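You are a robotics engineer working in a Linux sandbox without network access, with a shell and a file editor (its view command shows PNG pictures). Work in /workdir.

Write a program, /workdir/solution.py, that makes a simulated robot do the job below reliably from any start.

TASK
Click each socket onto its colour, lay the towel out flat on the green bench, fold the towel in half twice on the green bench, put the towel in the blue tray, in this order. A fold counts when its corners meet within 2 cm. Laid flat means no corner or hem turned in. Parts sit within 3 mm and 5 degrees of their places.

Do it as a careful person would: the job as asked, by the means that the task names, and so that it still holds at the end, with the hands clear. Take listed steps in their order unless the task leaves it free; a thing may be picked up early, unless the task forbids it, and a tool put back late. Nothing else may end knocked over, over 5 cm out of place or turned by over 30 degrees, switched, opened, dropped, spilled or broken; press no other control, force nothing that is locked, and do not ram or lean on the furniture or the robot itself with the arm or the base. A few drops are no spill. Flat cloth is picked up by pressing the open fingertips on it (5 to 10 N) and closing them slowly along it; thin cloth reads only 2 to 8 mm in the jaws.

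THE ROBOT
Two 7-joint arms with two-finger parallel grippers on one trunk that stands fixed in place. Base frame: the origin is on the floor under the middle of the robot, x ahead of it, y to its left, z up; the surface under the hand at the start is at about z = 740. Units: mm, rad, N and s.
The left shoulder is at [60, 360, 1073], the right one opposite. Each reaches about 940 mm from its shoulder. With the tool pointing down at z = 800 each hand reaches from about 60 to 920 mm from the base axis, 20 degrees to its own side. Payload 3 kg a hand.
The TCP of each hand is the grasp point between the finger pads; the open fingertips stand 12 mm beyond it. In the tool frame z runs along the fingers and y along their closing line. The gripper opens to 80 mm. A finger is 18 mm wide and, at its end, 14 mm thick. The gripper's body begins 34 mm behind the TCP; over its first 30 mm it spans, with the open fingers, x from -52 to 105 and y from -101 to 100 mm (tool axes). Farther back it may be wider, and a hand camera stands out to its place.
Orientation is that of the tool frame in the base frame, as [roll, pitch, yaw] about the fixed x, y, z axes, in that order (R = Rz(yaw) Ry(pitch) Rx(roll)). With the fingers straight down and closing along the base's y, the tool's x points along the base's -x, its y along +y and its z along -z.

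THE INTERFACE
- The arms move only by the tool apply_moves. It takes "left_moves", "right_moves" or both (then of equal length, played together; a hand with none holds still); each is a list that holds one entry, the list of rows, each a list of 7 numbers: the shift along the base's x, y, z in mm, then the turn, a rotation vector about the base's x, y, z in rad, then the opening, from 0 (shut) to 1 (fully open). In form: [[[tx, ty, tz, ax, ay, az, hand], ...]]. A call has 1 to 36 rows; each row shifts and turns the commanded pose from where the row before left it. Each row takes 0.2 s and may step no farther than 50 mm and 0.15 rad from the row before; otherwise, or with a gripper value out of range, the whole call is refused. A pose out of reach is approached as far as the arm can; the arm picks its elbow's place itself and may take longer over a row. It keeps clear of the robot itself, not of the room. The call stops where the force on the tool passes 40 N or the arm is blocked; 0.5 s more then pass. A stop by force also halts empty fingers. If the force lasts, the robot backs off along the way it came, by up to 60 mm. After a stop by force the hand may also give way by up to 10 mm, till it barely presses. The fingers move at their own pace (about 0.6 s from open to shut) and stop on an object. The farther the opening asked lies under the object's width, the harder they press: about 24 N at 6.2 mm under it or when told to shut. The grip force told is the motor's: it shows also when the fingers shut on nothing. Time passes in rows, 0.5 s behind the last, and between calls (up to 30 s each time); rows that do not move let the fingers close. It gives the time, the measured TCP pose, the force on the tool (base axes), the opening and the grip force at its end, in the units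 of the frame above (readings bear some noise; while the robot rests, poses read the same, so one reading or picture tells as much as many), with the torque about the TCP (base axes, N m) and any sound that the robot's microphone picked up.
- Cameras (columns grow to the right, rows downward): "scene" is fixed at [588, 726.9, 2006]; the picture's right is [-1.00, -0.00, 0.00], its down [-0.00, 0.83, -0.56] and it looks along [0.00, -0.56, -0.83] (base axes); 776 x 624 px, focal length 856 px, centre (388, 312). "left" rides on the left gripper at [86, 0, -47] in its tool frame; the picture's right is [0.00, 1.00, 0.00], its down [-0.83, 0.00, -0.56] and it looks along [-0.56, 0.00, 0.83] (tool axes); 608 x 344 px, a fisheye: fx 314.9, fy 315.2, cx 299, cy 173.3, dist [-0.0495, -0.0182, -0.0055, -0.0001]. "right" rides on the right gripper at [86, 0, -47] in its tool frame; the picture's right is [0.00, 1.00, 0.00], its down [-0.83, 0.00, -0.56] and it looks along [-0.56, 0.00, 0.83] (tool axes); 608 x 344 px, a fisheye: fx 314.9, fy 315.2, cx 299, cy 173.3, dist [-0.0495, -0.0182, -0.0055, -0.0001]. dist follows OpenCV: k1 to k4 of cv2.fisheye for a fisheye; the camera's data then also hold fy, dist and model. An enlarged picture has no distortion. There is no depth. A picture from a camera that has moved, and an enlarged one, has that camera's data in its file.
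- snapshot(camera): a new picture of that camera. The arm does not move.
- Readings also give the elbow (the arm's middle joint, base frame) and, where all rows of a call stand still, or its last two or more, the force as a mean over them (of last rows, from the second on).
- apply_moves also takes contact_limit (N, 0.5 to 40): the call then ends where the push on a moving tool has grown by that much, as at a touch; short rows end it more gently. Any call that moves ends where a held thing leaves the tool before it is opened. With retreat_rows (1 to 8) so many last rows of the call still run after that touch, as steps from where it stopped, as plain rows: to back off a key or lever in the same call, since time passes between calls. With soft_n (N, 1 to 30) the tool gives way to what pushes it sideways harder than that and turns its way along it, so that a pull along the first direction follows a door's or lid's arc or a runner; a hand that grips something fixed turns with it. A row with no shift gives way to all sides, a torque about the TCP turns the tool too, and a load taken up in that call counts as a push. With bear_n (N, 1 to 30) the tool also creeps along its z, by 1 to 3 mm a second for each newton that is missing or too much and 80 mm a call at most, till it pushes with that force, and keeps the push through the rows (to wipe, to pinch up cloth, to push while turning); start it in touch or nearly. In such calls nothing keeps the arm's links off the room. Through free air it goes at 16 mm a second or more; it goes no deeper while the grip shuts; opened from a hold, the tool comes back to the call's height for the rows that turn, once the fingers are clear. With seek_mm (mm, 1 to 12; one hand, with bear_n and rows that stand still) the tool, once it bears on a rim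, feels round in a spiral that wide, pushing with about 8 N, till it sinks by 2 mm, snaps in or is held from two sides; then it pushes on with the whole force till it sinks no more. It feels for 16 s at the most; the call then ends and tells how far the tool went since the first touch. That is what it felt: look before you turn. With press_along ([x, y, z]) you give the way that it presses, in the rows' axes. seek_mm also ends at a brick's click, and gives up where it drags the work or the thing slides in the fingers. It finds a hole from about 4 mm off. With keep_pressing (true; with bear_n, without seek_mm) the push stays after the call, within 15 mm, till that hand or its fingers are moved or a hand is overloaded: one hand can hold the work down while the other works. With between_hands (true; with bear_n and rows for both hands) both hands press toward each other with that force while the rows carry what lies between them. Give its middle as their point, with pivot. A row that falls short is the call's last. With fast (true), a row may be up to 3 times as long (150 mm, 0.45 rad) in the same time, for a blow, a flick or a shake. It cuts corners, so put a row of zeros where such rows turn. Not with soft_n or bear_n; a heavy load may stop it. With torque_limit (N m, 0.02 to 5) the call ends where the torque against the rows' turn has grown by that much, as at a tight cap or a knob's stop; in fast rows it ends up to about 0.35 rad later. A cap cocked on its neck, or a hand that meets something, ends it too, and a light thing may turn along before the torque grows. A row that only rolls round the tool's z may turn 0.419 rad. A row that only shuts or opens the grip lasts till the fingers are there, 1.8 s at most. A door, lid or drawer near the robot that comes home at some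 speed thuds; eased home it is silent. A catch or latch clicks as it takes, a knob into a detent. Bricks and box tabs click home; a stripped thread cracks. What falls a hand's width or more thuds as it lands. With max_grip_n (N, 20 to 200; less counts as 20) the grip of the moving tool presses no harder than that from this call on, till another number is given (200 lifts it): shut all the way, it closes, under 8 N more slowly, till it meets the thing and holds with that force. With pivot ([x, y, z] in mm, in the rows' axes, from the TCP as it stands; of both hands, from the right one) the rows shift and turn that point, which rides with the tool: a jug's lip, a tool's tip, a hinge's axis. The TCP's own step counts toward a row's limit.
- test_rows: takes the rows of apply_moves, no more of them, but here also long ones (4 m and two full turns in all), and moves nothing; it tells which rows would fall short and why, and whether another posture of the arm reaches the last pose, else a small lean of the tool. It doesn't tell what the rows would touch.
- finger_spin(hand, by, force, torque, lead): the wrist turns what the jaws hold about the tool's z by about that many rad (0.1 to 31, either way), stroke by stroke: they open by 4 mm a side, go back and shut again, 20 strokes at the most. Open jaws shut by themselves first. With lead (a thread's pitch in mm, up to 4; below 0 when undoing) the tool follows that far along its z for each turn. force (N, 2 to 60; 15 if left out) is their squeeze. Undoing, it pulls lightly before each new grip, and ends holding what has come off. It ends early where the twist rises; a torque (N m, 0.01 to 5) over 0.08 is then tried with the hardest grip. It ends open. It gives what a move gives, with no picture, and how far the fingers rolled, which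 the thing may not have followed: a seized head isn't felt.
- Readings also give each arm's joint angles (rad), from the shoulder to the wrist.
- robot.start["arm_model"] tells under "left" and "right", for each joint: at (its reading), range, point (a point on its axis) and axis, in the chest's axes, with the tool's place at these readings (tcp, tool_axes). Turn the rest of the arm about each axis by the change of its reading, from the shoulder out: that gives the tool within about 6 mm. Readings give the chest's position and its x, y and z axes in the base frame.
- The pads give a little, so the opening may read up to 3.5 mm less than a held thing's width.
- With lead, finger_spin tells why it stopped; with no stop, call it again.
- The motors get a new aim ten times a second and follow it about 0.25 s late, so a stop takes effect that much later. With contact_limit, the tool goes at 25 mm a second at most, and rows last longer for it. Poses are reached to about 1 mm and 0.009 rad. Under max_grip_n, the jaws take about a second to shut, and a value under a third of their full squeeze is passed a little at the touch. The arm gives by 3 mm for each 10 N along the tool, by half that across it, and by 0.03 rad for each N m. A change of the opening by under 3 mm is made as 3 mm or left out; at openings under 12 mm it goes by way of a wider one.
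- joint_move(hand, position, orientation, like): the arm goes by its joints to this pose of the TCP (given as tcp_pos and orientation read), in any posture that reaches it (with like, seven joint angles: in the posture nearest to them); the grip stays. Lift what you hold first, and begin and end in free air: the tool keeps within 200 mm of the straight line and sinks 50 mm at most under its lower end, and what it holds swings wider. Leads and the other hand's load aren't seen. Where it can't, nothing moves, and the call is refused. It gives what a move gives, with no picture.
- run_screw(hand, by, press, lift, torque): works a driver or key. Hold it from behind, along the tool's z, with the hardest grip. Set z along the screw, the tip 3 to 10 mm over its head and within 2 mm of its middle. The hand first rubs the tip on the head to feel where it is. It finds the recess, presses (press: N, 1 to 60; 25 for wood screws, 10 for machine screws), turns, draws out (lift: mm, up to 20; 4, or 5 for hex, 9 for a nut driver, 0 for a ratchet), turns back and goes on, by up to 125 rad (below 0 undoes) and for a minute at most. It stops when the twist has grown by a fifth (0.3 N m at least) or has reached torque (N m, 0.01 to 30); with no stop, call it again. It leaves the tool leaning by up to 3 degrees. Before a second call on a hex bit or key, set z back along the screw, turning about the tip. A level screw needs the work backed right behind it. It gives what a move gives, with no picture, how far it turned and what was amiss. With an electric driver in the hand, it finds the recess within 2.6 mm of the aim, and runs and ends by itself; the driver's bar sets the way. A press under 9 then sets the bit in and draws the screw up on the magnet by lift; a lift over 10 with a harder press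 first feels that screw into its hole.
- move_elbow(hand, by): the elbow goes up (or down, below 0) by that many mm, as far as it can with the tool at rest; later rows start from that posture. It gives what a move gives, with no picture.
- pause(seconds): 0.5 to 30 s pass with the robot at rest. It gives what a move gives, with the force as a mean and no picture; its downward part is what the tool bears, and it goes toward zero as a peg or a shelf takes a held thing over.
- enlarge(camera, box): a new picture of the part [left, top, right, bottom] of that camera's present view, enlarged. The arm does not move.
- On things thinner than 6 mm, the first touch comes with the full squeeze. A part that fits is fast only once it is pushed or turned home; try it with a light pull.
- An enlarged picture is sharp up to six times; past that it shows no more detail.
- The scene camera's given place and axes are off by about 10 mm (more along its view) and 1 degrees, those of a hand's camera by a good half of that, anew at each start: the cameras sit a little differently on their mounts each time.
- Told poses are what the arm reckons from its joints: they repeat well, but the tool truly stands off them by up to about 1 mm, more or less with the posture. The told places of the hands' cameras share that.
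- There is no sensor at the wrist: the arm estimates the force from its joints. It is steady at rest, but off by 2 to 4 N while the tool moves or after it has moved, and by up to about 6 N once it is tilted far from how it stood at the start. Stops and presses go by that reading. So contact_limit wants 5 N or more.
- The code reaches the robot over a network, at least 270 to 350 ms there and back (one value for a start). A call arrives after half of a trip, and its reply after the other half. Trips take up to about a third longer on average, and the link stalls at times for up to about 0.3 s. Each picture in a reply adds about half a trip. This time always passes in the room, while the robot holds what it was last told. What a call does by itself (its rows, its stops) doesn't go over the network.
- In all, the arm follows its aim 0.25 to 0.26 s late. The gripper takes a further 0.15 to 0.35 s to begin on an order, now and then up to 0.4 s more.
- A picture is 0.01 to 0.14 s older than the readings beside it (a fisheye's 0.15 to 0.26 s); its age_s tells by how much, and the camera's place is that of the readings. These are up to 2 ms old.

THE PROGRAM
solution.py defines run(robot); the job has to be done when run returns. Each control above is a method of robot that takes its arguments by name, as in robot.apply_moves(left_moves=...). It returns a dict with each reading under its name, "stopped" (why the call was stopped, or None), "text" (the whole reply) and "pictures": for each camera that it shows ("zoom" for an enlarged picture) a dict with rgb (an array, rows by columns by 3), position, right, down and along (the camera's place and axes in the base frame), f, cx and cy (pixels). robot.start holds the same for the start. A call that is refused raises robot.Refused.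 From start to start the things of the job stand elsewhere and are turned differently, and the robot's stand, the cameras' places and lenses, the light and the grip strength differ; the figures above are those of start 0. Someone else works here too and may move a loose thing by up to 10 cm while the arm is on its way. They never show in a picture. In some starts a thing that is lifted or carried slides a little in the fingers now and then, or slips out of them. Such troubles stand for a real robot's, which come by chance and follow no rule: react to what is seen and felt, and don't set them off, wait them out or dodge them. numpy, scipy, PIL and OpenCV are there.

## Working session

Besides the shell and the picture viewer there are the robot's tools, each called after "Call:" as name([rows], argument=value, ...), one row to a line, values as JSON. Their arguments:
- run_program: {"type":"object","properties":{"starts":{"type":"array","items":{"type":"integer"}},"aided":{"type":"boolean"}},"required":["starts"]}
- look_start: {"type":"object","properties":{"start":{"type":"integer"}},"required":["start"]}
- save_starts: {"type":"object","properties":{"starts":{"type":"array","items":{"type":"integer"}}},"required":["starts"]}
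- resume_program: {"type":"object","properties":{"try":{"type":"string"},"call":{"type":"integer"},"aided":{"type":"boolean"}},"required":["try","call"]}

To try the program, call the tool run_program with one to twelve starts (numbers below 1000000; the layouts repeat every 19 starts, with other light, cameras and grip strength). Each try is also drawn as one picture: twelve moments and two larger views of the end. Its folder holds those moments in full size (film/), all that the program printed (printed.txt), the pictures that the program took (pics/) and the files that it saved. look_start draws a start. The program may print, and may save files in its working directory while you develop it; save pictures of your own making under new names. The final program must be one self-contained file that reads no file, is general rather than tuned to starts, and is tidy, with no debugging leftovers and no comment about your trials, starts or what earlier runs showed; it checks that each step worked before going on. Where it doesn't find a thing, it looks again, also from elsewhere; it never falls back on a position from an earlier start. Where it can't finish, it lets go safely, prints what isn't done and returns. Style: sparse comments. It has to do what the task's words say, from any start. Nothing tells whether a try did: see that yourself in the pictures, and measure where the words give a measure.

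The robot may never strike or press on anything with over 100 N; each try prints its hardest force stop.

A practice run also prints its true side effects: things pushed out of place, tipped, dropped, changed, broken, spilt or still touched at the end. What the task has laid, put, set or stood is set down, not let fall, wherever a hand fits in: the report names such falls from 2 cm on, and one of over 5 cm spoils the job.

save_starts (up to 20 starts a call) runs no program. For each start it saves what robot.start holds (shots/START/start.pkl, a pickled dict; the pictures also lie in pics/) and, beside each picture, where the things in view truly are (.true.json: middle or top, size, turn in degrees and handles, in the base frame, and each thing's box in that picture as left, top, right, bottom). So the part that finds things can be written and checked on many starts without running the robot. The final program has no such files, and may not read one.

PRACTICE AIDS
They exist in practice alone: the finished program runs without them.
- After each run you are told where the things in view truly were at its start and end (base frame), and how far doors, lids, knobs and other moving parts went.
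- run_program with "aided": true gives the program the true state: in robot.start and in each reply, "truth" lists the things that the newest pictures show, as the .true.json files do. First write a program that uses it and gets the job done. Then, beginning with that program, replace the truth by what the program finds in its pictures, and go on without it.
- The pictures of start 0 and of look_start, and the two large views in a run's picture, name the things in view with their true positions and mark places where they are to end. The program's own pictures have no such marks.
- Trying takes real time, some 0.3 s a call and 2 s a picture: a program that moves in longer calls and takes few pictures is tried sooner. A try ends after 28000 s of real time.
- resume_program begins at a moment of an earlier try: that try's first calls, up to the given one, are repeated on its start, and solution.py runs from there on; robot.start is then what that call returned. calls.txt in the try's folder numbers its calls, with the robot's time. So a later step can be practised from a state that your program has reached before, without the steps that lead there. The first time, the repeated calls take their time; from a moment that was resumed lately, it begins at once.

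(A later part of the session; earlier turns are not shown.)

```bash
cd /workdir; cat dev/hooks.py dev/xt.py dev/x27.py dev/x26.py dev/rv.sh dev/mkst.py
```

```text
# ======== development hooks
import pickle as _pk, time as _time, traceback as _tb
_LOG = open('log.txt', 'w'); _N = [0, 0]; _T0 = _time.time()
def _fmt(x):
    if isinstance(x, np.ndarray): return str(np.round(x.astype(float), 2 if np.abs(x).max(initial=0) < 4 else 1).tolist()).replace(' ', '')
    if isinstance(x, (float, np.floating)): return '%.2f' % x
    if isinstance(x, (list, tuple)): return '(' + ' '.join(_fmt(y) for y in x) + ')'
    return str(x)
def note(*a): print(*[_fmt(x) for x in a], file=_LOG, flush=True)
class _Spy:
    def __init__(s, r): s._r = r; s.start = r.start; s.Refused = r.Refused; s.truth = r.start.get('truth'); s.pic = None
    def __getattr__(s, name):
        def call(**kw):
            out = getattr(s._r, name)(**kw); _N[0] += 1
            if out.get('clock',0)>globals().get('HARD_CAP',1e9): raise KeyboardInterrupt('HARD CAP')
            if out.get('truth'): s.truth = out['truth']
            if name == 'enlarge': s.pic = out['pictures']['zoom']
            elif name == 'test_rows': note('  #%d test' % _N[0], out['text'][:260].replace('\n', ' '))
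            else:
                hs = [h for h in HANDS if h + '_moves' in kw or kw.get('hand') == h] or HANDS
                note('  #%d t=%.0f' % (_N[0], out['clock']), name if name != 'apply_moves' else len(kw[hs[0] + '_moves'][0]), {k: v for k, v in kw.items() if 'moves' not in k} or '',
                     *[(h[0], np.array(out[h + '_tcp_pos']), np.round(out[h + '_wrist_force']).astype(int).tolist(), out[h + '_gripper_width'], round(out[h + '_grip_force'])) for h in hs],
                     (out['stopped'] or '')[:150], out.get('heard', '') or '',
                     *['| ' + l[:300] for l in out['text'].split('\n') if l.strip() and not l.startswith(('clock', 'left_', 'right_', 'chest', 'left joints', 'right joints', 'stopped', 'heard', 'truth'))][:3])
            return out
        return call
_look = Arms.look
def _look2(self, camera, point, radius):
    import sys
    v = _look(self, camera, point, radius); _N[1] += 1; v.name = 'v%03d_%s' % (_N[1], sys._getframe(1).f_code.co_name.strip('<>'))
    pic = dict(self.robot.pic); pic['rgb'] = cv2.imencode('.png', pic['rgb'])[1]
    _pk.dump(dict(pic=pic, camera=camera, mount=self.mounts[camera].copy(), free=np.packbits(v.free > 0.5), truth=self.robot.truth,
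                  now={k: x for k, x in self.now.items() if k not in ('pictures', 'arm_model')}), open(v.name + '.pkl', 'wb'))
    note('  #%d %s %s' % (_N[0], v.name, camera))
    return v
Arms.look = _look2
_run = run
def run(robot):
    try: _run(_Spy(robot))
    except KeyboardInterrupt: note('HARD CAP')
    except Exception: note(_tb.format_exc()); print(_tb.format_exc()[-400:])
    note('real time', _time.time() - _T0)
def towel_truth(job):
    t=[t for t in (job.arms.robot.truth or []) if t['name']=='towel']
    return t[0] if t else None
def truth(job,towel=None):
    t=towel_truth(job)
    if not t: return ''
    C=np.array(t['own_corners']); D=np.linalg.norm(C[:,None]-C,axis=2)
    return 'open %.2f z %s d %s'%(t['lies_open'],(C[:,2]-740).astype(int).tolist(),[int(D[i,j]) for i,j in ((0,1),(1,2),(2,3),(3,0),(0,2),(1,3))])
def label(job,tip):
    t=towel_truth(job)
    if not t: return ''
    d=np.linalg.norm(np.array(t['own_corners'])[:,:2]-tip.xy,axis=1); return '%d:%d'%(d.argmin(),d.min())
STYLES=((15,15,1.571,40),(13,13,-0.785,44))
def STYLE(job,towel):
    return STYLES[int(job.variant%2)] if towel.share>0.45 else STYLES[1]
HARD_CAP=1000; CAP=820
class TimeUp(Exception): pass
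_spread=TowelJob.spread
def _spread2(self,*a):
    if self.arms.now['clock']>CAP: raise TimeUp
    return _spread(self,*a)
TowelJob.spread=_spread2
def run(robot):
    global ARCH_TRIES,SPINE_PINCH
    k=int(round(robot.start['left_tcp_pos'][0]*10))
    ARCH_TRIES,SPINE_PINCH=((6,2),(2,5))[k&1],(56,70)[k>>1&1]; note('VARIANT',ARCH_TRIES,SPINE_PINCH)
    arms=Arms(robot); sj=SocketJob(arms); sj.calibrate()
    job=TowelJob(arms,sj.rail,sj.board)
    try: job.run()
    except Trouble as e: note('FAILED',e)
    except TimeUp: note('TIME UP'); return
    arms.look('scene',at(job.tray.place.middle,BENCH),250); note('END',truth(job))
import os
HARD_CAP=2000
ORDER=None; HELD_FOURFOLD=1.5
def layers(job,tag,point=None):
    arms=job.arms
    v=arms.look('scene',at(arms.tcp('right'),770) if point is None else point,200)
    t=towel_truth(job)
    if not t: return note(tag,'no truth')
    C=np.array(t['own_corners'])[ORDER]; D=np.linalg.norm(C[:,None]-C,axis=2)
    r=np.linalg.norm(C-arms.tcp('right'),axis=1)
    note(tag,v.name,'L4-L3 %d L1-L2 %d L3-L2 %d max %d'%(r[0]-r[1],r[3]-r[2],r[1]-r[2],D.max()),'z',(C[:,2]-740).astype(int).tolist(),'w',arms.width('right'))
def uv(job,tag,out):
    C=np.array(towel_truth(job)['own_corners'])[ORDER]; D=np.linalg.norm(C[:,None]-C,axis=2); Q=C[:,:2]-C[1:3,:2].mean(0)
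    note(tag,'u',(Q@-out).round().astype(int).tolist(),'v',(Q@across(out)).round().astype(int).tolist(),'z',(C[:,2]-740).astype(int).tolist(),'max %d'%D.max())
def set_order(job):
    global ORDER
    job.arms.look('scene',at(job.middle,745),250); C=np.array(towel_truth(job)['own_corners']); i=np.argsort(C[:,0])
    a,b=i[:2][np.argsort(-C[i[:2],2])],i[2:][np.argsort(-C[i[2:],2])]
    ORDER=[a[0],a[1],b[1],b[0]]; note('ORDER',ORDER)
def scoop2(job,station,out,P):
    arms=job.arms; W=P['W']; job.touch(station,W); stops=[W]+list(P.get('stops',()))+[0]
    for a,b in zip(stops,stops[1:]):
        gaps=np.r_[[a]*3,np.arange(a-4,max(b,8),-4),[b]*(4 if b==0 else 2)]
        creep=np.r_[0,0,-np.diff(np.maximum(gaps,6))[:-1]]/2
        if a!=W and P.get('clear'):
            arms.move({'right':(arms.tcp('right')+P['clear']*UP,)},step=3)
        arms.play({"right": [[*-c * out, 0, 0, 0, 0, gap / 80] for c, gap in zip(creep, gaps)]}, **({} if a!=W and P.get('clear') else dict(bear_n=P.get('N',9))))
        if b: arms.look('right',arms.tcp('right'),60); note('stop',arms.width('right'),arms.tcp('right'))
    job.tighten(station); note('spine',arms.width('right'),arms.tcp('right'))
def tow2(job,packet,P):
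    global SCOOP
    arms,place=job.arms,job.tray.place; SCOOP=P['W']
    k=packet.facing(SECOND_LAY); out=packet.normals[k]
    axes = rot(at(P.get('tilt',0.04) * across(out), 0)) @ tool(heading(out) + np.pi / 2)
    station = {"right": (at(packet.on_side(k) - (SCOOP / 2 - P.get('o',5)) * out + P.get('along',0)*across(out), TOUCH), axes)}
    job.hover(station,SCOOP); scoop2(job,station,out,P); layers(job,'scooped'); arms.look('right',arms.tcp('right'),60)
    into = min(np.r_[place.axes.T, -place.axes.T], key=lambda axis: axis[1])
    p = arms.tcp("right"); tail=p[:2]-90*out; goals=[p+at(a*out,h) for a,h in P['lift']]+[at(place.middle + a * into, TOUCH + h) for a,h in P['path']]
    for n,q in enumerate(goals):
        stations=[]
        for r in np.linspace(p, q, int(norm(q - p) / 20) + 2)[1:]:
            if n>=len(P['lift']): tail = r[:2] + 90 * unit(tail - r[:2]) if not P.get('hang') else r[:2]-90*unit(into if n>len(P['lift']) else out+(into-out)*norm(r-p)/norm(q-p))
            else: tail=r[:2]-90*out
            stations.append({"right": (r, tool(heading(r[:2] - tail) + np.pi / 2))})
        p=q; job.carry(*stations)
        if n in P.get('looks',range(99)): layers(job,'at %d'%n)
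    arms.grip(["right"], [30]); arms.rise("right", BENCH + 120)
    job.tray.overlook(place.middle, 0.3, -0.2, 200); uv(job,'TRAY',into)
def tow3(job,packet,P):
    global SCOOP
    arms,tray=job.arms,job.tray; SCOOP=P['W']
    k=packet.facing(SECOND_LAY); out=unit(packet.normals[k]+packet.normals[k-1]); tip=packet.outline[(packet.outline@out).argmax()]
    tip=packet.corners[k]+out*((tip-packet.corners[k])@out)
    if P.get('turn',1):
        tray.slide(np.zeros(2),np.pi/4*(-1 if tray.turned>0 else 1)-tray.place.angle)
    place=tray.place
    diag=out
    if 'side' in P:
        out=packet.normals[k]; tip=packet.corners[k]-P['side']*packet.normals[k-1]
    axes = rot(at(P.get('tilt',0.04) * across(out), 0)) @ tool(heading(out) + np.pi / 2)
    station = {"right": (at(tip - (SCOOP / 2 - P.get('o',5)) * out, TOUCH), axes)}
    job.hover(station,SCOOP); job.scoop(station,out); skew=wrap(heading(out)-heading(diag)); out=diag; layers(job,'scooped'); arms.look('right',arms.tcp('right'),60)
    into = unit(min(place.outline()-place.middle, key=lambda axis: axis[1]))
    p = arms.tcp("right"); tail=p[:2]-110*out; goals=[p+at(a*out,h) for a,h in P['lift']]+[at(place.middle + a * into, TOUCH + h) for a,h in P['path']]
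    for n,q in enumerate(goals):
        stations=[]
        for r in np.linspace(p, q, int(norm(q - p) / 20) + 2)[1:]:
            tail = r[:2] + 110 * unit(tail - r[:2])
            stations.append({"right": (r, tool(heading(r[:2] - tail) + np.pi / 2+skew))})
        p=q; job.carry(*stations)
        if n in P.get('looks',range(99)): layers(job,'at %d'%n)
    arms.grip(["right"], [30]); arms.rise("right", BENCH + 120)
    job.tray.overlook(place.middle, 0.3, -0.2, 200); uv(job,'TRAY',rot(np.pi/4*UP)[:2,:2]@into)
def run26(robot):
    arms,job=restore(robot); note('VARIANT',P,os.getcwd())
    global ORDER
    if P.get('strip'):
        set_order(job); packet=job.fold_again(stub(job)); uv(job,'BENCH',SECOND_LAY); arms.park('left')
    else: packet=stub(job); ORDER=P['order']; job.arms.look('scene',at(job.middle,745),250); uv(job,'BENCH',SECOND_LAY)
    if P.get('settle'):
        k=packet.facing(SECOND_LAY); out=packet.normals[k]; W=P['W']
        station = {"right": (at(packet.on_side(k) - (W / 2 - 5) * out, TOUCH), rot(at(0.04 * across(out), 0)) @ tool(heading(out) + np.pi / 2))}
        job.hover(station,W); scoop2(job,station,out,P); p=arms.tcp('right')
        arms.move({'right':[(p+8*UP,),(p+at(P['settle']*out,12),)]},step=15); arms.grip(['right'],[30]); job.withdraw(['right'])
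        packet=job.survey(); uv(job,'SETTLED',out); arms.park('left')
    (tow3 if P.get('corner') else tow2)(job,packet,P)
run=run26
#!/bin/bash
# rv.sh exp.py "dict(...)" : resumed experiment with parameters
cd /workdir; (cat dev/xt.py dev/states.txt; echo "P=$2"; cat dev/$1) > dev/t.py; dev/build.sh dev/t.py >/dev/null
# mkst.py run view_from view_to : stub of a resumed try's survey, with the state of states_strip.txt
exec(open('/workdir/dev/ld.py').read())
run,a,b=sys.argv[1],int(sys.argv[2]),int(sys.argv[3])
T=towel_of([load(f'{run}/v{n:03d}_*')[0] for n in range(a,b+1)])
print(open('/workdir/dev/states_strip.txt').read())
print('STUBS={k:',{k:np.round(getattr(T,k),4 if k=='normals' else 1).tolist() for k in ('outline','normals','corners','middle','lengths')},'for k in STUBS}')
```

```bash
cd /workdir; cat src/60_socket_job.py
```

```text
# ---------------------------------------------------------------- clicking the sockets on

GRIP_HEIGHT = 22.0
CARRY = PAD_LEVEL + LENGTH + 40
PRESS = 27.0
FEW_STANCES = ((0, 0.1, 330), (0, 0, 160), (-0.9, -0.2, 240), (-1.7, 0.3, 180), (-1.4, 0.1, 350))
MANY_STANCES = ((0, 0, 360), (0.7, 0.5, 260), (0.8, 0, 135), (0, 0, 135), (-0.8, 0, 135), (-1.6, 0, 135),
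                (-2.3, 0, 135), (-1.57, 0.55, 260), (-1.2, 0, 360))


class SocketJob:
    def __init__(self, arms):
        self.arms = arms
        self.hand = self.main_hand = self.rail = self.board = None
        self.loose, self.seated, self.perched = {}, set(), set()
        self.mistaken = []

    def run(self):
        self.calibrate()
        tries = np.zeros(8)
        for _ in range(20):
            try:
                self.survey()
                if len(self.seated) == 8:
                    return
                for colour in sorted(self.perched):
                    self.press_home(colour)
                while self.loose:
                    colour = min(self.loose, key=lambda c: (tries[c] + 2 * (not self.loose[c].stands), -self.rail.seat(c)[0]))
                    tries[colour] += 1
                    if tries[colour] > 14:
                        raise Trouble("a socket will not go on")
                    self.handle(self.loose[colour])
            except Trouble as trouble:
                note("TROUBLE", trouble)
                self.let_go()
        self.survey()
        if len(self.seated) < 8:
            raise Trouble("sockets not clicked on: " + ", ".join(COLOURS[c] for c in range(8) if c not in self.seated))

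    # -- looking

    def find_rail(self):
        arms = self.arms
        for ahead, aside in ((0, 0), (220, 0), (100, 200), (100, -150)):
            arms.move({h: [(at(arms.tcp(h), max(arms.tcp(h)[2], BENCH + 150)),),
                           (at((430 + ahead, (280 + aside) * SIDE[h]), BENCH + 360), tool(0, 0.35), 80)] for h in HANDS})
            views = [arms.look(h, at(arms.tcp(h) + [90, 0, 0], BENCH), 300) for h in HANDS]
            self.rail, pads = spot_rail(views, Grid([200, -750], [1100, 750], 3.0), np.radians(np.arange(0, 360, 2.0)))
            note("spotted", self.rail.p, pads)
            if pads > 3.8:
                self.hand = self.main_hand = self.main_hand or ("left" if self.rail.p[1] > -100 else "right")
                self.find_board(views)
                return
        raise Trouble("the socket rail was not found")

    def find_board(self, views):
        grid = Grid(self.rail.p - 420, self.rail.p + 420, 3.0)
        evidence = seen = 0
        for view in views:
            rgb, free = view.flatten(grid, BOARD)
            hue, sat, val = hue_sat_val(rgb)
            wood = ramp(np.abs(hue - 38), 16, 10) * ramp(sat, 0.28, 0.36)
            evidence += (np.maximum(ramp(sat, 0.24, 0.17), wood) * ramp(val, 0.2, 0.3) - bench_likeness(rgb)) * free
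            seen += free
        evidence = evidence / np.maximum(seen, 1) * ~grid.paint(self.rail.outline(3))
        self.board, score = grid.find_rectangle(evidence, np.array([170.0, 90.0]), np.radians(np.arange(-45, 46, 1.5)))
        note("board", self.board.middle, self.board.angle * 57.3, score)

    def views_of(self, hand, point, stances, breadth=0.6, offsets=((0, 0, 0),)):
        """Pictures of a place from several (yaw, pitch, distance) stances."""
        views = []
        for yaw, pitch, distance in stances:
            p, axes = self.arms.viewpoint(hand, point, yaw * SIDE[hand], pitch, distance)
            here = self.arms.tcp(hand)
            self.arms.move({hand: [(at(here, max(here[2], CARRY)),), (at(p, max(p[2], CARRY)), axes), (p,)]})
            views += [self.arms.look(hand, point + offset, breadth * distance) for offset in offsets]
        return views

    def calibrate(self):
        """Works out how the hand cameras truly sit, from pictures of the rail; it has to lie still meanwhile."""
        arms = self.arms
        for _ in range(3):
            arms.mounts.update({hand: np.zeros(6) for hand in HANDS})
            self.find_rail()
            views = []
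            for hand in sorted(HANDS, key=lambda h: h == self.hand):
                arms.park(other_hand(hand))
                views += self.views_of(hand, self.rail.p, MANY_STANCES if hand == self.hand else FEW_STANCES)
            self.rail, agree = fit_rail(views, self.rail, [30, 30, 10, 0.3, 0.3, 0.3], (4, 4, 2, 1, 1), arms.mounts)
            if self.rail.up[2] > 0.9997 and abs(self.rail.p[2] - PAD_LEVEL) < 5:
                self.rail.p[2] = PAD_LEVEL
                self.rail, agree = fit_rail(views, self.rail, [30, 30, 0.02, 0.3, 0.3, 0.3], (2, 1, 1), arms.mounts)
            worst = min(rail_match([view], [self.rail])[0] for view in views)
            note("rail", self.rail.p, self.rail.up * 57.3, agree, *[arms.mounts[h] * [1, 1, 1, 57, 57, 57] for h in HANDS], worst)
            if agree > 1500 and worst > 0.35:
                return
        if agree < 1000:
            raise Trouble("the cameras could not be checked against the rail")

    def on_stud(self, colour, height=0.0):
        return Socket(colour, self.rail.seat(colour) + height * self.rail.up, self.rail.up)

    def track_rail(self, views, afresh=False, held=None):
        """Fits the rail to pictures, leaving out what the sockets hide; tells whether it is plainly there.

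        Afresh, it may lie anywhere near and at another tilt; otherwise it has only slid a little.
        """
        rail = self.rail
        if afresh:
            grid = Grid(rail.p - 320, rail.p + 320, 2.0)
            seen, _ = spot_rail(views, grid, heading(rail.axes[:, 0]) + np.radians(np.arange(-60, 61)))
            rails = [rail, match_rail(views, rail, 6, False), match_rail(views, seen, 15, True)]
            rail = rails[(rail_match(views, rails) + [0.06, 0.04, 0]).argmax()]
        saved = [view.free.copy() for view in views]
        for view in views:
            for socket in [Socket(c, rail.seat(c), rail.up) for c in self.seated | self.perched] + ([held] if held else []):
                view.hide(socket.hull(1.5))
        if afresh:
            rail, agree = fit_rail(views, rail, [9, 9, 3, 0.2, 0.2, 0.1], (3, 3, 2, 1))
            if rail.up[2] > 0.9997 and abs(rail.p[2] - PAD_LEVEL) < 3:
                level = Rail(at(rail.p, PAD_LEVEL), rot([0, 0, heading(rail.axes[:, 0])]))
                rail, agree = fit_rail(views, level, [9, 9, 0.02, 1e-4, 1e-4, 0.1], (2, 1))
        else:
            rail, agree = fit_rail(views, match_rail(views, rail, 8, False), [5, 5, 0.02, 1e-4, 1e-4, 0.01], (3, 1.5, 1))
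        match = rail_match(views, [rail])[0]
        for view, free in zip(views, saved):
            view.free = free
        note("track", rail.p - self.rail.p, rail.up * 57.3, agree, match)
        if agree > 14 * len(views) and match > 0.55:
            self.rail = rail
            return True
        return False

    def survey(self):
        """Finds the rail, the board and every socket afresh."""
        self.use(self.main_hand)
        for turn in (0, 0.3, -0.3):
            middle = at((2 * self.board.middle + self.rail.p[:2]) / 3 + [0, 30 * SIDE[self.hand]], BOARD)
            stances = [(yaw + turn, 0.05, 350) for yaw in (0, -0.8, -1.57)]
            views = self.views_of(self.hand, middle, stances, 0.47, ((-105, 0, 0), (105, 0, 0)))
            if self.track_rail(views, afresh=True):
                break
            self.find_rail()
            self.arms.park(other_hand(self.hand))
        else:
            raise Trouble("the socket rail was lost")
        self.arms.straighten(self.hand)
        self.find_board(views)
        self.loose, self.seated, self.perched = {}, set(), set()
        for colour in range(8):
            self.judge(views, colour)
        self.find_loose(views, Grid(middle - 330, middle + 330, 1.5))
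        for offset in ((0, 250), (250, 100), (0, -300), (250, -200), (250, 350), (-150, 0)):
            if self.missing():
                centre = middle + [offset[0], offset[1] * SIDE[self.hand], 0]
                views = self.views_of(self.hand, centre, ((0, 0, 350), (-0.9, 0, 350)), 0.47, ((-105, 0, 0), (105, 0, 0)))
                self.find_loose(views, Grid(centre - 280, centre + 280, 1.5))
        if self.missing():
            views = self.views_of(self.hand, self.rail.p, stances, 0.3, ((-85, 0, 0), (85, 0, 0)))
            self.hide_fitted(views)
            for colour in self.missing():
                self.pick_likeliest(views, colour, self.rail.place([[x, 0, 0] for x in (STUDS[colour], *range(-150, 151, 30))]), True)

    def missing(self):
        return sorted(set(range(8)) - self.seated - self.perched - set(self.loose))

    def judge(self, views, colour):
        """Notes whether a socket is clicked on its stud, only perched on it, or not there."""
        middles = np.array([self.on_stud(colour, h).middle for h in np.arange(-4, 13, 0.5)])
        socket = best_socket(views, colour, middles, self.rail.up[None], 0.5)
        height = (socket.foot - self.rail.seat(colour)) @ self.rail.up
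        note("judge", COLOURS[colour], height, socket.score)
        self.seated.discard(colour)
        self.perched.discard(colour)
        if socket.score > LIKELY:
            (self.seated if height < 2.2 else self.perched).add(colour)

    def hide_fitted(self, views):
        for view in views:
            for colour in self.seated | self.perched:
                view.hide(self.on_stud(colour).hull(1))
            view.fields.clear()

    def find_loose(self, views, grid):
        for view in views:
            view.hide(self.rail.hull())
        self.hide_fitted(views)
        for colour in self.missing():
            allowed = ~grid.paint(self.rail.outline(3))
            for socket in self.loose.values():
                allowed &= np.linalg.norm(grid.xy - socket.middle[:2], axis=2) > 20
            peaks = [grid.peaks(hint * allowed, 7, 25) for hint in socket_hints(views, grid, colour)]
            self.pick_likeliest(views, colour, [xy for rank in zip_longest(*peaks) for xy in rank if xy is not None])

    def pick_likeliest(self, views, colour, spots, on_rail=False):
        """Notes the best match round these spots; places that have proved wrong count for less."""
        best = Socket(colour, np.zeros(3), UP)
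        for rank, xy in enumerate(spots):
            if best.score < (CERTAIN if rank < 4 or on_rail else LIKELY + 0.1):
                socket = socket_near(views, colour, xy, [xy[2]] if on_rail else self.grounds(xy), on_rail)
                doubts = sum(s.colour == colour and norm(s.middle - socket.middle) < 25 for s in self.mistaken)
                socket.score -= 0.08 * (not socket.stands) + 0.1 * min(doubts, 2)
                best = max(best, socket, key=lambda s: s.score)
        note("found", COLOURS[colour], best.foot, best.axis, best.score, on_rail)
        if best.score > LIKELY:
            self.loose[colour] = best

    def grounds(self, xy):
        outside = self.board.outside(xy)
        return [BOARD] * int(outside < 20) + [BENCH] * int(outside > -20)

    # -- planning

    def obstacles(self, without):
        board = Grid(self.board.middle - 200, self.board.middle + 200, 5.0).points(BOARD).reshape(-1, 3)
        rail = self.rail.place([[x, y, 0 if y else STUD_HEIGHT] for x in np.linspace(-1, 1, 67) * RAIL[0]
                                for y in (-RAIL[1], -12, 0, 12, RAIL[1])])
        sockets = [s for s in self.loose.values() if s.colour != without] + [self.on_stud(c) for c in self.seated | self.perched]
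        rims = [np.linspace(s.hull()[::2], s.hull()[1::2], 5).reshape(-1, 3) for s in sockets]
        return np.concatenate([board[self.board.outside(board) < 0] - 2.5 * UP, rail] + rims)

    def grasps(self, hand, socket, others, to_stand):
        """Poses in which to take a socket, the most direct first: so as to stand it up, or else to lay it elsewhere."""
        options = []
        if abs(socket.axis[2]) > 0.7:
            if socket.stands != to_stand:
                return []
            pitches = (0, 0.3, -0.3, 0.55, -0.55) if socket.stands else (-0.6,)
            for yaw, pitch, higher in product(np.arange(-np.pi, np.pi, 0.15), pitches, (0, 4)):
                cost = 0.6 * abs(wrap(yaw + 0.3 * SIDE[hand])) + 0.3 * higher + 8 * abs(pitch) + 2 * (pitch != 0)
                options.append((cost, socket.middle + (GRIP_HEIGHT - LENGTH / 2 + higher) * UP, tool(yaw, pitch)))
        else:
            slanted = ((-0.6, 20, np.pi), (0.87, 27, 0), (-0.45, 22, np.pi), (0.75, 27, 0))
            steep = product((0, 0.3, -0.3), (16, 8, 24), (0, np.pi))
            for (pitch, along, turn), higher in product(slanted if to_stand else steep, (0, 2)):
                p = socket.foot + along * socket.axis + (max((17.0 if pitch else 14.5) - socket.radius, 0) + higher) * UP
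                options.append((len(options) * (1 if to_stand else 0.2), p, tool(heading(socket.axis) + turn, pitch)))
            by_ends = [] if to_stand else product((0, 0.3, -0.3), (0, 4, -4), (np.pi / 2, -np.pi / 2))
            for pitch, aside, turn in by_ends:
                p = socket.middle + at(aside * across(socket.axis), max((17.0 if pitch else 14.5) - socket.radius, 0))
                options.append((len(options) * 0.2 + 5, p, tool(heading(socket.axis) + turn, pitch)))
        rated = []
        for cost, p, axes in options:
            room = clearance(p, axes, socket.span(axes[:, 1]) + 10, others[np.linalg.norm(others - p, axis=1) < 150])
            if room > 0 and wrist_angle(hand, p, lean_and_yaw(hand, p, axes)[3])[1] < 2.95:
                rated.append((cost + 2 * max(5 - room, 0), p, axes))
        return [option[1:] for option in sorted(rated, key=lambda option: option[0])]

    def use(self, hand):
        if hand != self.hand:
            self.arms.park(self.hand)
            self.hand = hand

    def choose_grasp(self, socket):
        """The best grasp in reach; the other hand steps in where the main one has none."""
        others = self.obstacles(socket.colour)
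        for to_stand, hand in product((True, False), (self.main_hand, other_hand(self.main_hand))):
            tested = []
            for p, axes in self.grasps(hand, socket, others, to_stand):
                if (len(tested) < 30 and all(norm(rotvec(axes @ other.T)) > 0.1 + 0.15 * socket.stands for other in tested)
                        and in_reach(hand, p, axes, -35)):
                    tested.append(axes)
                    self.use(hand)
                    if self.arms.reaches(hand, *self.approach(p, axes), (p,), (p - at(12 * way(bearing(hand, p)), 0),)):
                        return p, axes, to_stand
        raise Trouble(f"no way to take the {COLOURS[socket.colour]} socket")

    def approach(self, p, axes, opening=None):
        hover = p - 45 * axes[:, 2]
        high = max(hover[2], CARRY + 10)
        here = self.arms.tcp(self.hand)
        return (at(here, max(here[2], high)),), (at(hover, high), axes, opening), (hover,)

    # -- handling

    def handle(self, socket):
        p, axes, to_stand = self.choose_grasp(socket)
        arms, hand = self.arms, self.hand
        note("##", COLOURS[socket.colour], p, lean_and_yaw(hand, p, axes), hand, to_stand)
        span = socket.span(axes[:, 1])
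        opening = span + 10
        arms.go(hand, *self.approach(p, axes, opening + 20))
        view = arms.look(hand, socket.middle, 45)
        seen = refine_socket([view], socket, 5)
        note("close", seen.middle - socket.middle, seen.axis, seen.score)
        if seen.score < LIKELY:
            self.mistaken.append(socket)
            raise Trouble("the socket is not where it was")
        axes = rot(turn_between(socket.axis, seen.axis)) @ axes
        p = p + seen.middle - socket.middle
        arms.go(hand, (p - 28 * axes[:, 2], axes, opening + 4), step=20)
        if arms.move({hand: [(p - 20 * axes[:, 2], None, opening), (p,)]}, step=5, contact_limit=9):
            raise Trouble("the fingers met something")
        arms.grip([hand], [0] * 3)
        if abs(arms.width(hand) - span + 0.5) > 3:
            raise Trouble("the socket is not in the fingers")
        del self.loose[socket.colour]
        p, axes = arms.pose(hand)
        axis = unit(seen.axis @ axes * ([0, 1, 0] if span == LENGTH else [1, 0, 1]))
        held = Socket(socket.colour, (seen.middle - p) @ axes * [1, 0, 1] - LENGTH / 2 * axis, axis)
        arms.go(hand, (p + 12 * UP,), (at(p, CARRY + 10),), step=30)
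        if held.axis[2] < -0.97 and hand == self.main_hand:
            self.click_on(held)
        else:
            self.set_down(held, to_stand)

    def in_hand(self, held):
        """Looks how the held socket (given in the tool's frame) now sits in the fingers."""
        p, axes = self.arms.pose(self.hand)
        view = self.arms.look(self.hand, p + axes @ held.middle, 32)
        best = Socket(held.colour, p + axes @ held.foot, axes @ held.axis)
        for slide, turn, sharpness in ((1.5, 0.1, 0.7), (0.5, 0.035, 0.3)):
            steps = np.array([best.axis * along + np.cross(best.axis, axes[:, 1]) * aside
                              for along in range(-6, 7) for aside in (-1, 0, 1)]) * slide
            turns = np.array([rot(axes[:, 1] * k * turn) @ best.axis for k in range(-4, 5)])
            best = best_socket([view], held.colour, best.middle + steps, turns, sharpness)
        seen = Socket(held.colour, (best.foot - p) @ axes, best.axis @ axes, best.score)
        note("in hand", held.foot, seen.foot, seen.axis, seen.score)
        shifted = norm(seen.foot - held.foot) > 2.5 or norm(seen.axis - held.axis) > 0.09
        return seen if shifted and seen.score > LIKELY else held

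    def pose_for(self, held, foot, axis, yaw):
        """The tool pose that puts the held socket's foot at a place, with its axis along the given one."""
        axes = rot(turn_between(UP, axis)) @ tool(yaw) @ rot(turn_between(held.axis, -UP))
        return foot - axes @ held.foot, axes

    def click_on(self, held):
        arms, hand, colour = self.arms, self.hand, held.colour

        def above(height):
            return self.pose_for(held, self.on_stud(colour, height).foot, self.rail.up, self.rail_yaw())

        def offset():
            return (arms.tcp(hand) - above(0)[0]) @ self.rail.axes

        def find_stud():
            p, axes = arms.pose(hand)
            view = arms.look(hand, self.rail.seat(colour) - 15 * at(way(self.rail_yaw()), 0), 75)
            return self.track_rail([view], held=Socket(colour, p + axes @ held.foot, axes @ held.axis))

        for attempt in range(5):
            if norm(offset()[:2]) > 10:
                arms.go(hand, (at(above(50)[0], max(above(50)[0][2], CARRY + 10)), above(0)[1]), above(26))
            else:
                arms.go(hand, above(32), above(26), step=15)
            held = self.in_hand(held)
            if held.axis[2] > -0.96 or held.foot[2] < 16:
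                break
            if not find_stud():
                self.refind_rail()
                continue
            for height in (6, 4.5, 3, 2):
                arms.move({hand: above(STUD_HEIGHT + height)}, step=10)
                if norm(offset()[:2]) < 0.45:
                    break
            arms.move({hand: above(-1)}, step=2, contact_limit=7)
            snapped = self.snapped()
            note("touch at", offset())
            for seek in ({}, {"seek_mm": 4.0}, {})[attempt > 0:]:
                if not snapped:
                    arms.grip([hand], [0] * (2 if seek else 4), bear_n=PRESS if seek or offset()[2] < 8.7 else 14,
                              press_along=[float(x) for x in -self.rail.up], **seek)
                    snapped = self.snapped()
                    note("pressed to", offset(), seek, snapped)
            if offset()[2] < -2:
                arms.move({hand: (arms.tcp(hand) - offset()[2] * self.rail.up,)}, step=3)
            if not snapped:
                find_stud()
                held = self.in_hand(held)
                note("pressed at", offset())
            if snapped or norm(offset()[:2]) < 2.5 and offset()[2] < 6.5 and arms.pose(hand)[1] @ held.axis @ self.rail.up > 0.985:
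                self.release(held, arms.tcp(hand) + 45 * self.rail.up)
                self.check_seat(colour)
                if colour in self.perched:
                    self.press_home(colour)
                if colour not in self.seated:
                    raise Trouble("the socket is not on its stud")
                return
        arms.rise(hand, CARRY + 10)
        self.set_down(held, True)

    def rail_yaw(self):
        return wrap(2 * heading(self.rail.axes[:, 0])) / 2

    def snapped(self):
        return any(sound in str(self.arms.now.get("heard")) for sound in ("snap", "click"))

    def refind_rail(self):
        views = self.views_of(self.hand, self.rail.p, ((-1.57, 0.2, 340), (-0.7, 0, 340), (0, 0, 340)), 0.7)
        if self.track_rail(views, afresh=True):
            self.find_board(views)

    def release(self, held, clear):
        opening = held.span() + 12
        self.arms.grip([self.hand], [opening])
        self.arms.move({self.hand: (clear, None, opening)}, step=15)

    def check_seat(self, colour):
        self.arms.grip([self.hand], [60])
        view = self.arms.look(self.hand, self.on_stud(colour).middle, 70)
        self.seated.add(colour)
        self.track_rail([view])
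        self.judge([view], colour)

    def press_home(self, colour):
        """Pushes a perched socket down with the shut fingertips."""
        arms, hand, up = self.arms, self.hand, self.rail.up
        axes = rot(turn_between(UP, up)) @ tool(self.rail_yaw())
        top = self.rail.seat(colour) + (LENGTH + 12.5) * up
        arms.go(hand, *self.approach(top + 15 * up, axes, 4), (top + 15 * up,))
        arms.move({hand: (top - 2 * up,)}, step=2, contact_limit=6)
        arms.grip([hand], [4] * 8, bear_n=30)
        arms.go(hand, (top + 12 * up,), (top + 25 * up,), step=4)
        self.check_seat(colour)

    def free_places(self, held, to_stand):
        """Where and how turned the held socket can be set down with room to take it again, the handiest first."""
        others = self.obstacles(held.colour)
        tall = others[others[:, 2] > BOARD]
        main, side = self.main_hand, SIDE[self.main_hand]
        best = self.rail.p[:2] + [0, 110 * side]
        spots = Grid(self.board.middle - 200, self.board.middle + 200, 20.0).xy.reshape(-1, 2)
        spots = spots[(self.board.outside(spots) < -28) & (np.linalg.norm(spots - [60, 360 * side], axis=1) > 340)]
        room = np.array([np.linalg.norm(tall[:, :2] - xy, axis=1).min() for xy in spots])
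        spots = spots[np.argsort(np.linalg.norm(spots - best, axis=1) + 10 * np.maximum(55 - room, 0))]

        def suits(place, yaw):
            return (np.linalg.norm(tall - place.middle, axis=1).min() > held.radius + 16
                    and clearance(*self.pose_for(held, place.foot, place.axis, yaw), held.span() + 14, tall) > 6
                    and (to_stand or any(in_reach(main, *pose, 20) for pose in self.grasps(main, place, others, True)[:2])))

        yaws = [-0.8, -1.57, 0, -2.3, 0.8, 1.57, -3.1] if held.axis[0] < 0 else [0, -1.57, 1.57, -0.8, 0.8, -2.3, -3.1]
        for yaw in np.array(yaws) * SIDE[self.hand]:
            axis = UP if to_stand else unit(at(tool(yaw) @ held.axis, 0))
            places = (Socket(held.colour, at(xy, BOARD + (LENGTH / 2 if to_stand else held.radius)) - LENGTH / 2 * axis, axis)
                      for xy in spots)
            yield from ((place, yaw) for place in islice((place for place in places if suits(place, yaw)), 0, 12, 4))

    def set_down(self, held, to_stand):
        arms, hand = self.arms, self.hand
        for place, yaw in self.free_places(held, to_stand):
            p, axes = self.pose_for(held, place.foot, place.axis, yaw)
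            if arms.reaches(hand, (at(p, CARRY + 25), axes), (p,), (p - 45 * axes[:, 2],)):
                break
        else:
            raise Trouble("no room to set a socket down")
        arms.go(hand, (at(arms.tcp(hand), CARRY + 25),), (at(p, CARRY + 25), axes))
        arms.go(hand, (p + 25 * UP, axes), (p + 12 * UP,), step=20)
        arms.move({hand: (p - 14 * UP,)}, step=2, contact_limit=5)
        note("set down", arms.tcp(hand) - p)
        self.release(held, arms.tcp(hand) - 40 * axes[:, 2] + 10 * UP)
        arms.grip([hand], [80])
        self.use(self.main_hand)
        views = self.views_of(self.hand, place.middle, ((0, 0, 210), (-1.2, 0, 210)), 0.3)
        socket = socket_near(views, held.colour, place.middle, [BOARD])
        note("stands", socket.foot, socket.axis, socket.score)
        if socket.score < LIKELY:
            raise Trouble("the socket did not stay where it was set")
        self.loose[held.colour] = socket

    def let_go(self):
        """Gets the hand empty and clear after a mishap."""
        arms, hand = self.arms, self.hand
        p, axes = arms.pose(hand)
        if arms.opening[hand] < 1 and arms.width(hand) > 8:
            arms.move({hand: (at(p, max(p[2] - 20, BENCH + 60)),)}, step=10, contact_limit=6)
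            arms.move({hand: (at(p, BENCH + 12),)}, step=3, contact_limit=6)
        arms.grip([hand], [min(max(arms.opening[hand], arms.width(hand) + 10), 80)])
        arms.move({hand: (arms.tcp(hand) - 35 * axes[:, 2],)}, step=15)
        arms.rise(hand, CARRY + 30)
        arms.grip([hand], [80])
```

```bash
cd /workdir; python3 dev/br.py '068_*'; python3 dev/pk.py '068_*' all; cat dev/states_strip.txt | cut -c1-600; cat dev/state.py | cut -c1-300
```

```text
start383 (6 2) 56 [.19] o [.35] S [.43] o [.35] S [.72] S [.00] sweep13 [.00] str362 [.01] F1@409 [.51] F2 p1.8 p2.8 p3.5 a4.5 [.27] !<the second fold is not neat> [.27] o [.32] S [.28] S [.28] o [.24] S [.79] S [.00] sweep19 sweep14 [.02] TIME UP
start409 (6 2) 70 [.44] o [.56] S [.94] N [.90] sweep30 [.01] N [.95] N [.90] sweep11 sweep28 !<a hand did not get through: out > [.90] sweep28 [.92] S [.93] S [.99] str362 [.01] F1@585 [.51] F2 p3.0 p6.2 a6.5 [.24] TOW s14.6 [.25] TOW s6.2 l6.2 TRAY END@826
start420 (2 5) 70 [.45] S [.82] S [.99] F1@212 [.51] F2 p4.1 a4.6 [.25] TOW s7.4 l7.2 TRAY END@358
start422 (2 5) 70 [.24] S [.58] S [.91] [.92] [.91] N [.99] str356 [.02] F1@300 [.52] F2 p3.2 p5.2 a5.2 [.25] TOW s19.3 [.24] !<the second fold is not neat> [.24] o [.28] S [.73] S [.82] S [.02] F1@741 [.52] F2 p2.9 p5.0 a6.8 [.25] TOW s17.5 [.23] !<the second fold is not neat> [.23] TIME UP
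start423 (6 2) 70 [.20] S [.62] S [.97] N [.99] str353 [.03] F1@277 [.51] F2 p3.2 p4.2 a6.5 [.26] TOW s19.0 [.25] !<the second fold is not neat> [.25] o [.41] S [.80] S [.02] N [.00] sweep17 [.01] N [.01] str363 [.03] F1@800 [.52] F2 p2.7 p3.6 a5.7 [.25] TOW s13.7 [.23] !<the second fold is not neat> [.23] TIME UP
start425 (6 2) 56 [.20] S [.57] S [.00] sweep12 [.01] N [.99] [.99] [.99] N [.01] N [.99] N [.92] N [.99] [.99] [.99] N [.99] N [.99] [.99] [.99] N [.99] sweep18 [.00] F1@803 [.51] F2 p2.2 p3.3 p3.4 a7.6 [.25] !<the second fold is not neat> [.25] TIME UP
start427 (2 5) 70 [.20] o [.50] S [.81] S [.99] N [.00] str361 [.02] F1@316 [.51] F2 p2.7 p5.3 a4.2 [.25] TOW s4.6 [.22] !<the second fold is not neat> [.22] o [.32] S [.27] S [.47] drag [.49] o [.42] S [.55] S [.99] [.99] [.99] TIME UP
start429 (6 2) 70 [.29] S [.57] S [.99] str355 [.99] N !<the towel slipped out of the fin> [.46] S [.91] N !<a hand did not get through: out > [.91] N !<a hand did not get through: out > [.91] S [.85] S [.99] N [.01] F1@540 [.51] F2 p2.9 p4.3 a6.5 [.25] TOW s6.8 l6.5 TRAY !<the towel does not lie neatly in> [.13] o [.26] S [.58] S !<a hand did not get through: out > [.58] o [.38] TIME UP
start431 (6 2) 70 [.24] S [.55] S [.48] o [.48] S [.79] S [.00] str361 [.01] F1@410 [.51] F2 p2.9 p3.6 a6.5 [.26] TOW s6.3 l6.1 TRAY !<the towel does not lie neatly in> [.11] o [.21] S !<the fingers missed the towel> [.25] drag [.27] o [.29] S [.66] S [.00] str359 [.02] F1@863 [.51] F2 p2.7 p3.4 a4.6 [.26] TOW s7.1 l6.9 HARD CAP
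start433 (6 2) 56 [.23] S [.64] S [.00] str361 [.02] F1@240 [.51] F2 p3.1 p12.1 p3.1 !<the fingers missed the towel> [.40] o [.31] S [.59] S [.99] sweep24 !<a hand did not get through: out > [.99] sweep24 [.97] N [.99] sweep25 [.99] sweep24 [.99] N [.00] sweep12 !<a hand did not get through: out > [.00] F1@734 [.51] F2 p3.1 p2.8 p3.4 a13.0 a3.7 [.27] !<the second fold is not neat> [.27] TIME UP
start434 (2 5) 70 [.24] S [.47] S [.86] N [.01] str362 [.02] F1@322 [.51] F2 p1.5 p3.0 p3.3 !<the fingers missed the towel> [.44] o [.29] drag [.30] S [.90] S [.96] sweep47 [.01] F1@635 [.51] F2 p2.4 p3.3 p3.0 !<the fingers missed the towel> [.40] o [.30] TIME UP
start436 (2 5) 70 [.23] S [.45] S [.56] o [.38] S [.72] S [.01] F1@373 [.52] F2 p2.5 p9.7 p4.3 a5.4 [.25] TOW s8.6 l8.3 TRAY !<the towel does not lie neatly in> [.14] o [.27] S [.57] S [.54] o [.29] S [.60] TIME UP
383 69 (1.80) (2.80) (3.50) u [  6   7   2 -15] v [ 14   7 -15  -6] z [1 1 1 1] max 31 pairs 31 [217 194 186 184] [ 4 27  8  2]
409 86 (3.00) (6.20) u [  4   4   4 -12] v [ 1 -3 -1  3] z [11  8  2  1] max 19 pairs 19 [189 179 185 178] [4 2 4 1]
      tray u [-17   5   6   6] v [ 6 -6  0  0] z [13 13  7  5] max 25 pairs 25 [190 178 180 184] [4 6 3 4]
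420 50 (4.10) u [ 10  10   5 -25] v [-1 -8 -4 12] z [4 3 1 1] max 40 pairs 37 [185 178 187 191] [8 8 4 1]
      tray u [ 3  3  0 -7] v [ 0 -4 -2  6] z [10  9  7  5] max 14 pairs 12 [197 176 173 180] [8 7 0 2]
422 66 (3.20) (5.20) u [  3   4   5 -13] v [ 1 -2 -5  5] z [5 3 1 1] max 20 pairs 20 [192 188 182 186] [5 3 7 2]
422 107 (2.90) (5.00) u [ 2  3  4 -9] v [-2  0 -2  3] z [10  5  3  1] max 14 pairs 14 [189 186 186 184] [4 3 6 3]
423 58 (3.20) (4.20) u [  5   8   1 -14] v [-2 -5  0  7] z [3 2 3 1] max 24 pairs 20 [198 183 183 188] [10  2  4  0]
423 111 (2.70) (3.60) u [  9  12   8 -29] v [  5   2   4 -12] z [3 1 1 1] max 43 pairs 41 [189 181 186 189] [5 3 5 2]
425 113 (2.20) (3.30) (3.40) u [-2 -5 13 -6] v [  7   6 -11  -2] z [2 1 3 1] max 25 pairs 25 [202 173 175 199] [16  8 13  5]
427 61 (2.70) (5.30) u [ 29  27  26 -82] v [ 23  22  25 -71] z [4 2 1 1] max 142 pairs 142 [187 180 187 192] [4 6 5 4]
429 83 (2.90) (4.30) u [-4  6  4 -6] v [ 1 -1 -2  2] z [ 8 11  1  1] max 16 pairs 10 [188 182 186 188] [5 4 4 4]
      tray u [-16   6   6   5] v [ 4 -1 -2 -1] z [ 9 16  6  5] max 23 pairs 23 [170 179 183 192] [4 3 3 6]
431 65 (2.90) (3.60) u [  7   7  -3 -11] v [-1 -4 -1  7] z [2 1 2 1] max 21 pairs 19 [195 184 186 189] [10  4  6  2]
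      tray u [ 3  2 -1 -3] v [ 0 -2 -1  4] z [10  9  7  5] max 8 pairs 8 [192 173 173 174] [6 6 6 3]
431 116 (2.70) (3.40) u [  2   6   3 -11] v [ 4  3 -7  1] z [9 7 2 1] max 17 pairs 16 [195 189 186 188] [ 5 11  5  6]
433 51 (3.10) (12.10) (3.10) u [ 158  159 -159 -158] v [-2  1 -2  3] z [14  1  1  8] max 337 pairs 337 [206 227 210 369] [50  4  4 46]
433 108 (3.10) (2.80) (3.40) u [-13 -10  31  -7] v [ 21  14 -36   1] z [8 1 1 1] max 71 pairs 64 [214 173 185 233] [56  9  7  1]
434 54 (1.50) (3.00) (3.30) u [ 173  176 -173 -176] v [ 0 -3  1  2] z [3 2 1 3] max 361 pairs 358 [196 282 195 376] [30  2  1 26]
434 86 (2.40) (3.30) (3.00) u [ 161  162 -162 -161] v [ 2  2 -4  0] z [13 11  5  8] max 336 pairs 336 [191 261 192 355] [28  5  2 33]
436 61 (2.50) (9.70) (4.30) u [  4   4   3 -11] v [-4 -2  0  5] z [6 5 3 2] max 17 pairs 17 [193 184 187 183] [4 4 6 4]
      tray u [-13   8   7  -1] v [ 1 -4  0  3] z [11 11  6  6] max 21 pairs 21 [190 181 181 180] [3 3 4 8]

STATES=[{'t': 297.0, 'm': {'left': [8.286332676265667, -2.404357526445202, -4.4113224925676775, -0.0011675569745880144, -0.003279383831493983, -6.78747074749021e-05], 'right': [-4.838205859342116, -3.3779827883249993, -11.276666848636474, -0.007424290404082263, 0.00035456223683931845, 0.004646282235885915]}, 'rail': ([515.0, 162.0], -90.0), 'board': ([515.0, 220.0], -90.0), 'b': [306.0, 126.0], 'tr': [([499.0, -427.0], -5.0), ([560.0, -519.0], 0.0)], 'name': '050_start408:127'}]
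def restore(robot):
    S=min(STATES,key=lambda S:abs(S['t']-robot.start['clock'])); note('RESUMED',S['name'],robot.start['clock'])
    robot.start=dict(robot.start); robot.start['pictures']=dict(robot.start.get('pictures') or {})
    for c in ('scene',)+HANDS:
        if c not in robot.start['pictures']: robot.start['pictures'][c]=robot._r.snapshot(camera=c)['pictures'][c]
    arms=Arms(robot); arms.mounts.update({k:np.array(v) for k,v in S['m'].items()})
    job=TowelJob(arms,Rail(np.array(S['rail'][0]+[766.]),rot([0,0,np.radians(S['rail'][1]+90)])),Rectangle(S['board'][0],np.radians(S['board'][1]+90),(170,90)))
    job.near_edge,job.left_limit=S['b']; job.variant=STATES.index(S); (a,u),(b,v)=S['tr']
    job.tray.place=Rectangle(b,np.radians(v),TRAY); job.tray.moved=job.tray.place.middle-a; job.tray.turned=np.radians(v-u)
    return arms,job

STUBS= {'050_start408:127': {'outline': [[322.9, -80.6], [323.3, -81.5], [324.0, -82.2], [324.7, -82.9], [325.5, -83.5], [326.3, -84.1], [327.1, -84.8], [327.8, -85.4], [328.6, -86.1], [329.3, -86.8], [330.0, -87.5], [330.8, -88.2], [331.5, -88.8], [332.3, -89.4], [333.1, -90.0], [333.9, -90.6], [334.7, -91.3], [335.4, -91.9], [336.1, -92.6], [336.8, -93.3], [337.5, -94.0], [338.2, -94.8], [339.0, -95.5], [339.7, -96.2], [340.4, -96.9], [341.1, -97.6], [341.8, -98.3], [342.5, -99.0], [343.2, -99.7], [343.9, -100.4], [344.7, -101.1], [345.4, -101.7], [346.2, -102.3], [347.0, -102.9], [347.8, -1

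class Stub(Towel):
    def __init__(s,d): s.__dict__.update({k:np.array(v) for k,v in d.items()})
    def still_at(s,*a): return True
def stub(job): return Stub(STUBS[STATES[job.variant]['name']])

# state.py run:call ... -> prints a restore() for resumed experiments
import sys,re,glob,pickle,numpy as np
sys.path.insert(0,'/workdir/dev'); from layouts import things
S=[]
for arg in sys.argv[1:]:
    run,call=arg.split(':'); call=int(call); s=int(run.split('start')[1]); d=things(s%19)
    m={}
    for f in sorted(glob.glob(f'/workdir/runs/{run}/v*_views_round.pkl'))[:4]:
        x=pickle.load(open(f,'rb')); m[x['camera']]=x['mount'].tolist()
    log=open(f'/workdir/runs/{run}/log.txt').read()
    b=[float(x) for x in re.search(r'^bench (\S+) (\S+)',log,re.M).groups()]
    k=re.search(r'^  #%d '%(call+1),log,re.M); head=log[:k.start()] if k else log
    tr=re.findall(r'^tray (\S+) (\S+)',head,re.M); t=float(re.findall(r' t=(\d+)',head)[-1])
    r=d['socket rail']; bd=d['socket board']
    S.append(dict(t=t,m=m,rail=(r['centre'][:2],r['yaw']),board=(bd['centre'][:2],bd['yaw']),b=b,tr=[(eval(a),float(c)) for a,c in (tr[0],tr[-1])],name=arg))
print(f'''
STATES={S}
def restore(robot):
    S=min(STATES,key=lambda S:abs(S['t']-robot.start['clock'])); note('RESUMED',S['name'],robot.start['clock'])
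    robot.start=dict(robot.start); robot.start['pictures']=dict(robot.start.get('pictures') or {{}})
    for c in ('scene',)+HANDS:
        if c not in robot.start['pictures']: robot.start['pictures'][c]=robot._r.snapshot(camera=c)['pictures'][c]
    arms=Arms(robot); arms.mounts.update({{k:np.array(v) for k,v in S['m'].items()}})
    job=TowelJob(arms,Rail(np.array(S['rail'][0]+[766.]),rot([0,0,np.radians(S['rail'][1]+90)])),Rectangle(S['board'][0],np.radians(S['board'][1]+90),(170,90)))
    job.near_edge,job.left_limit=S['b']; job.variant=STATES.index(S); (a,u),(b,v)=S['tr']
    job.tray.place=Rectangle(b,np.radians(v),TRAY); job.tray.moved=job.tray.place.middle-a; job.tray.turned=np.radians(v-u)
    return arms,job
''')
```

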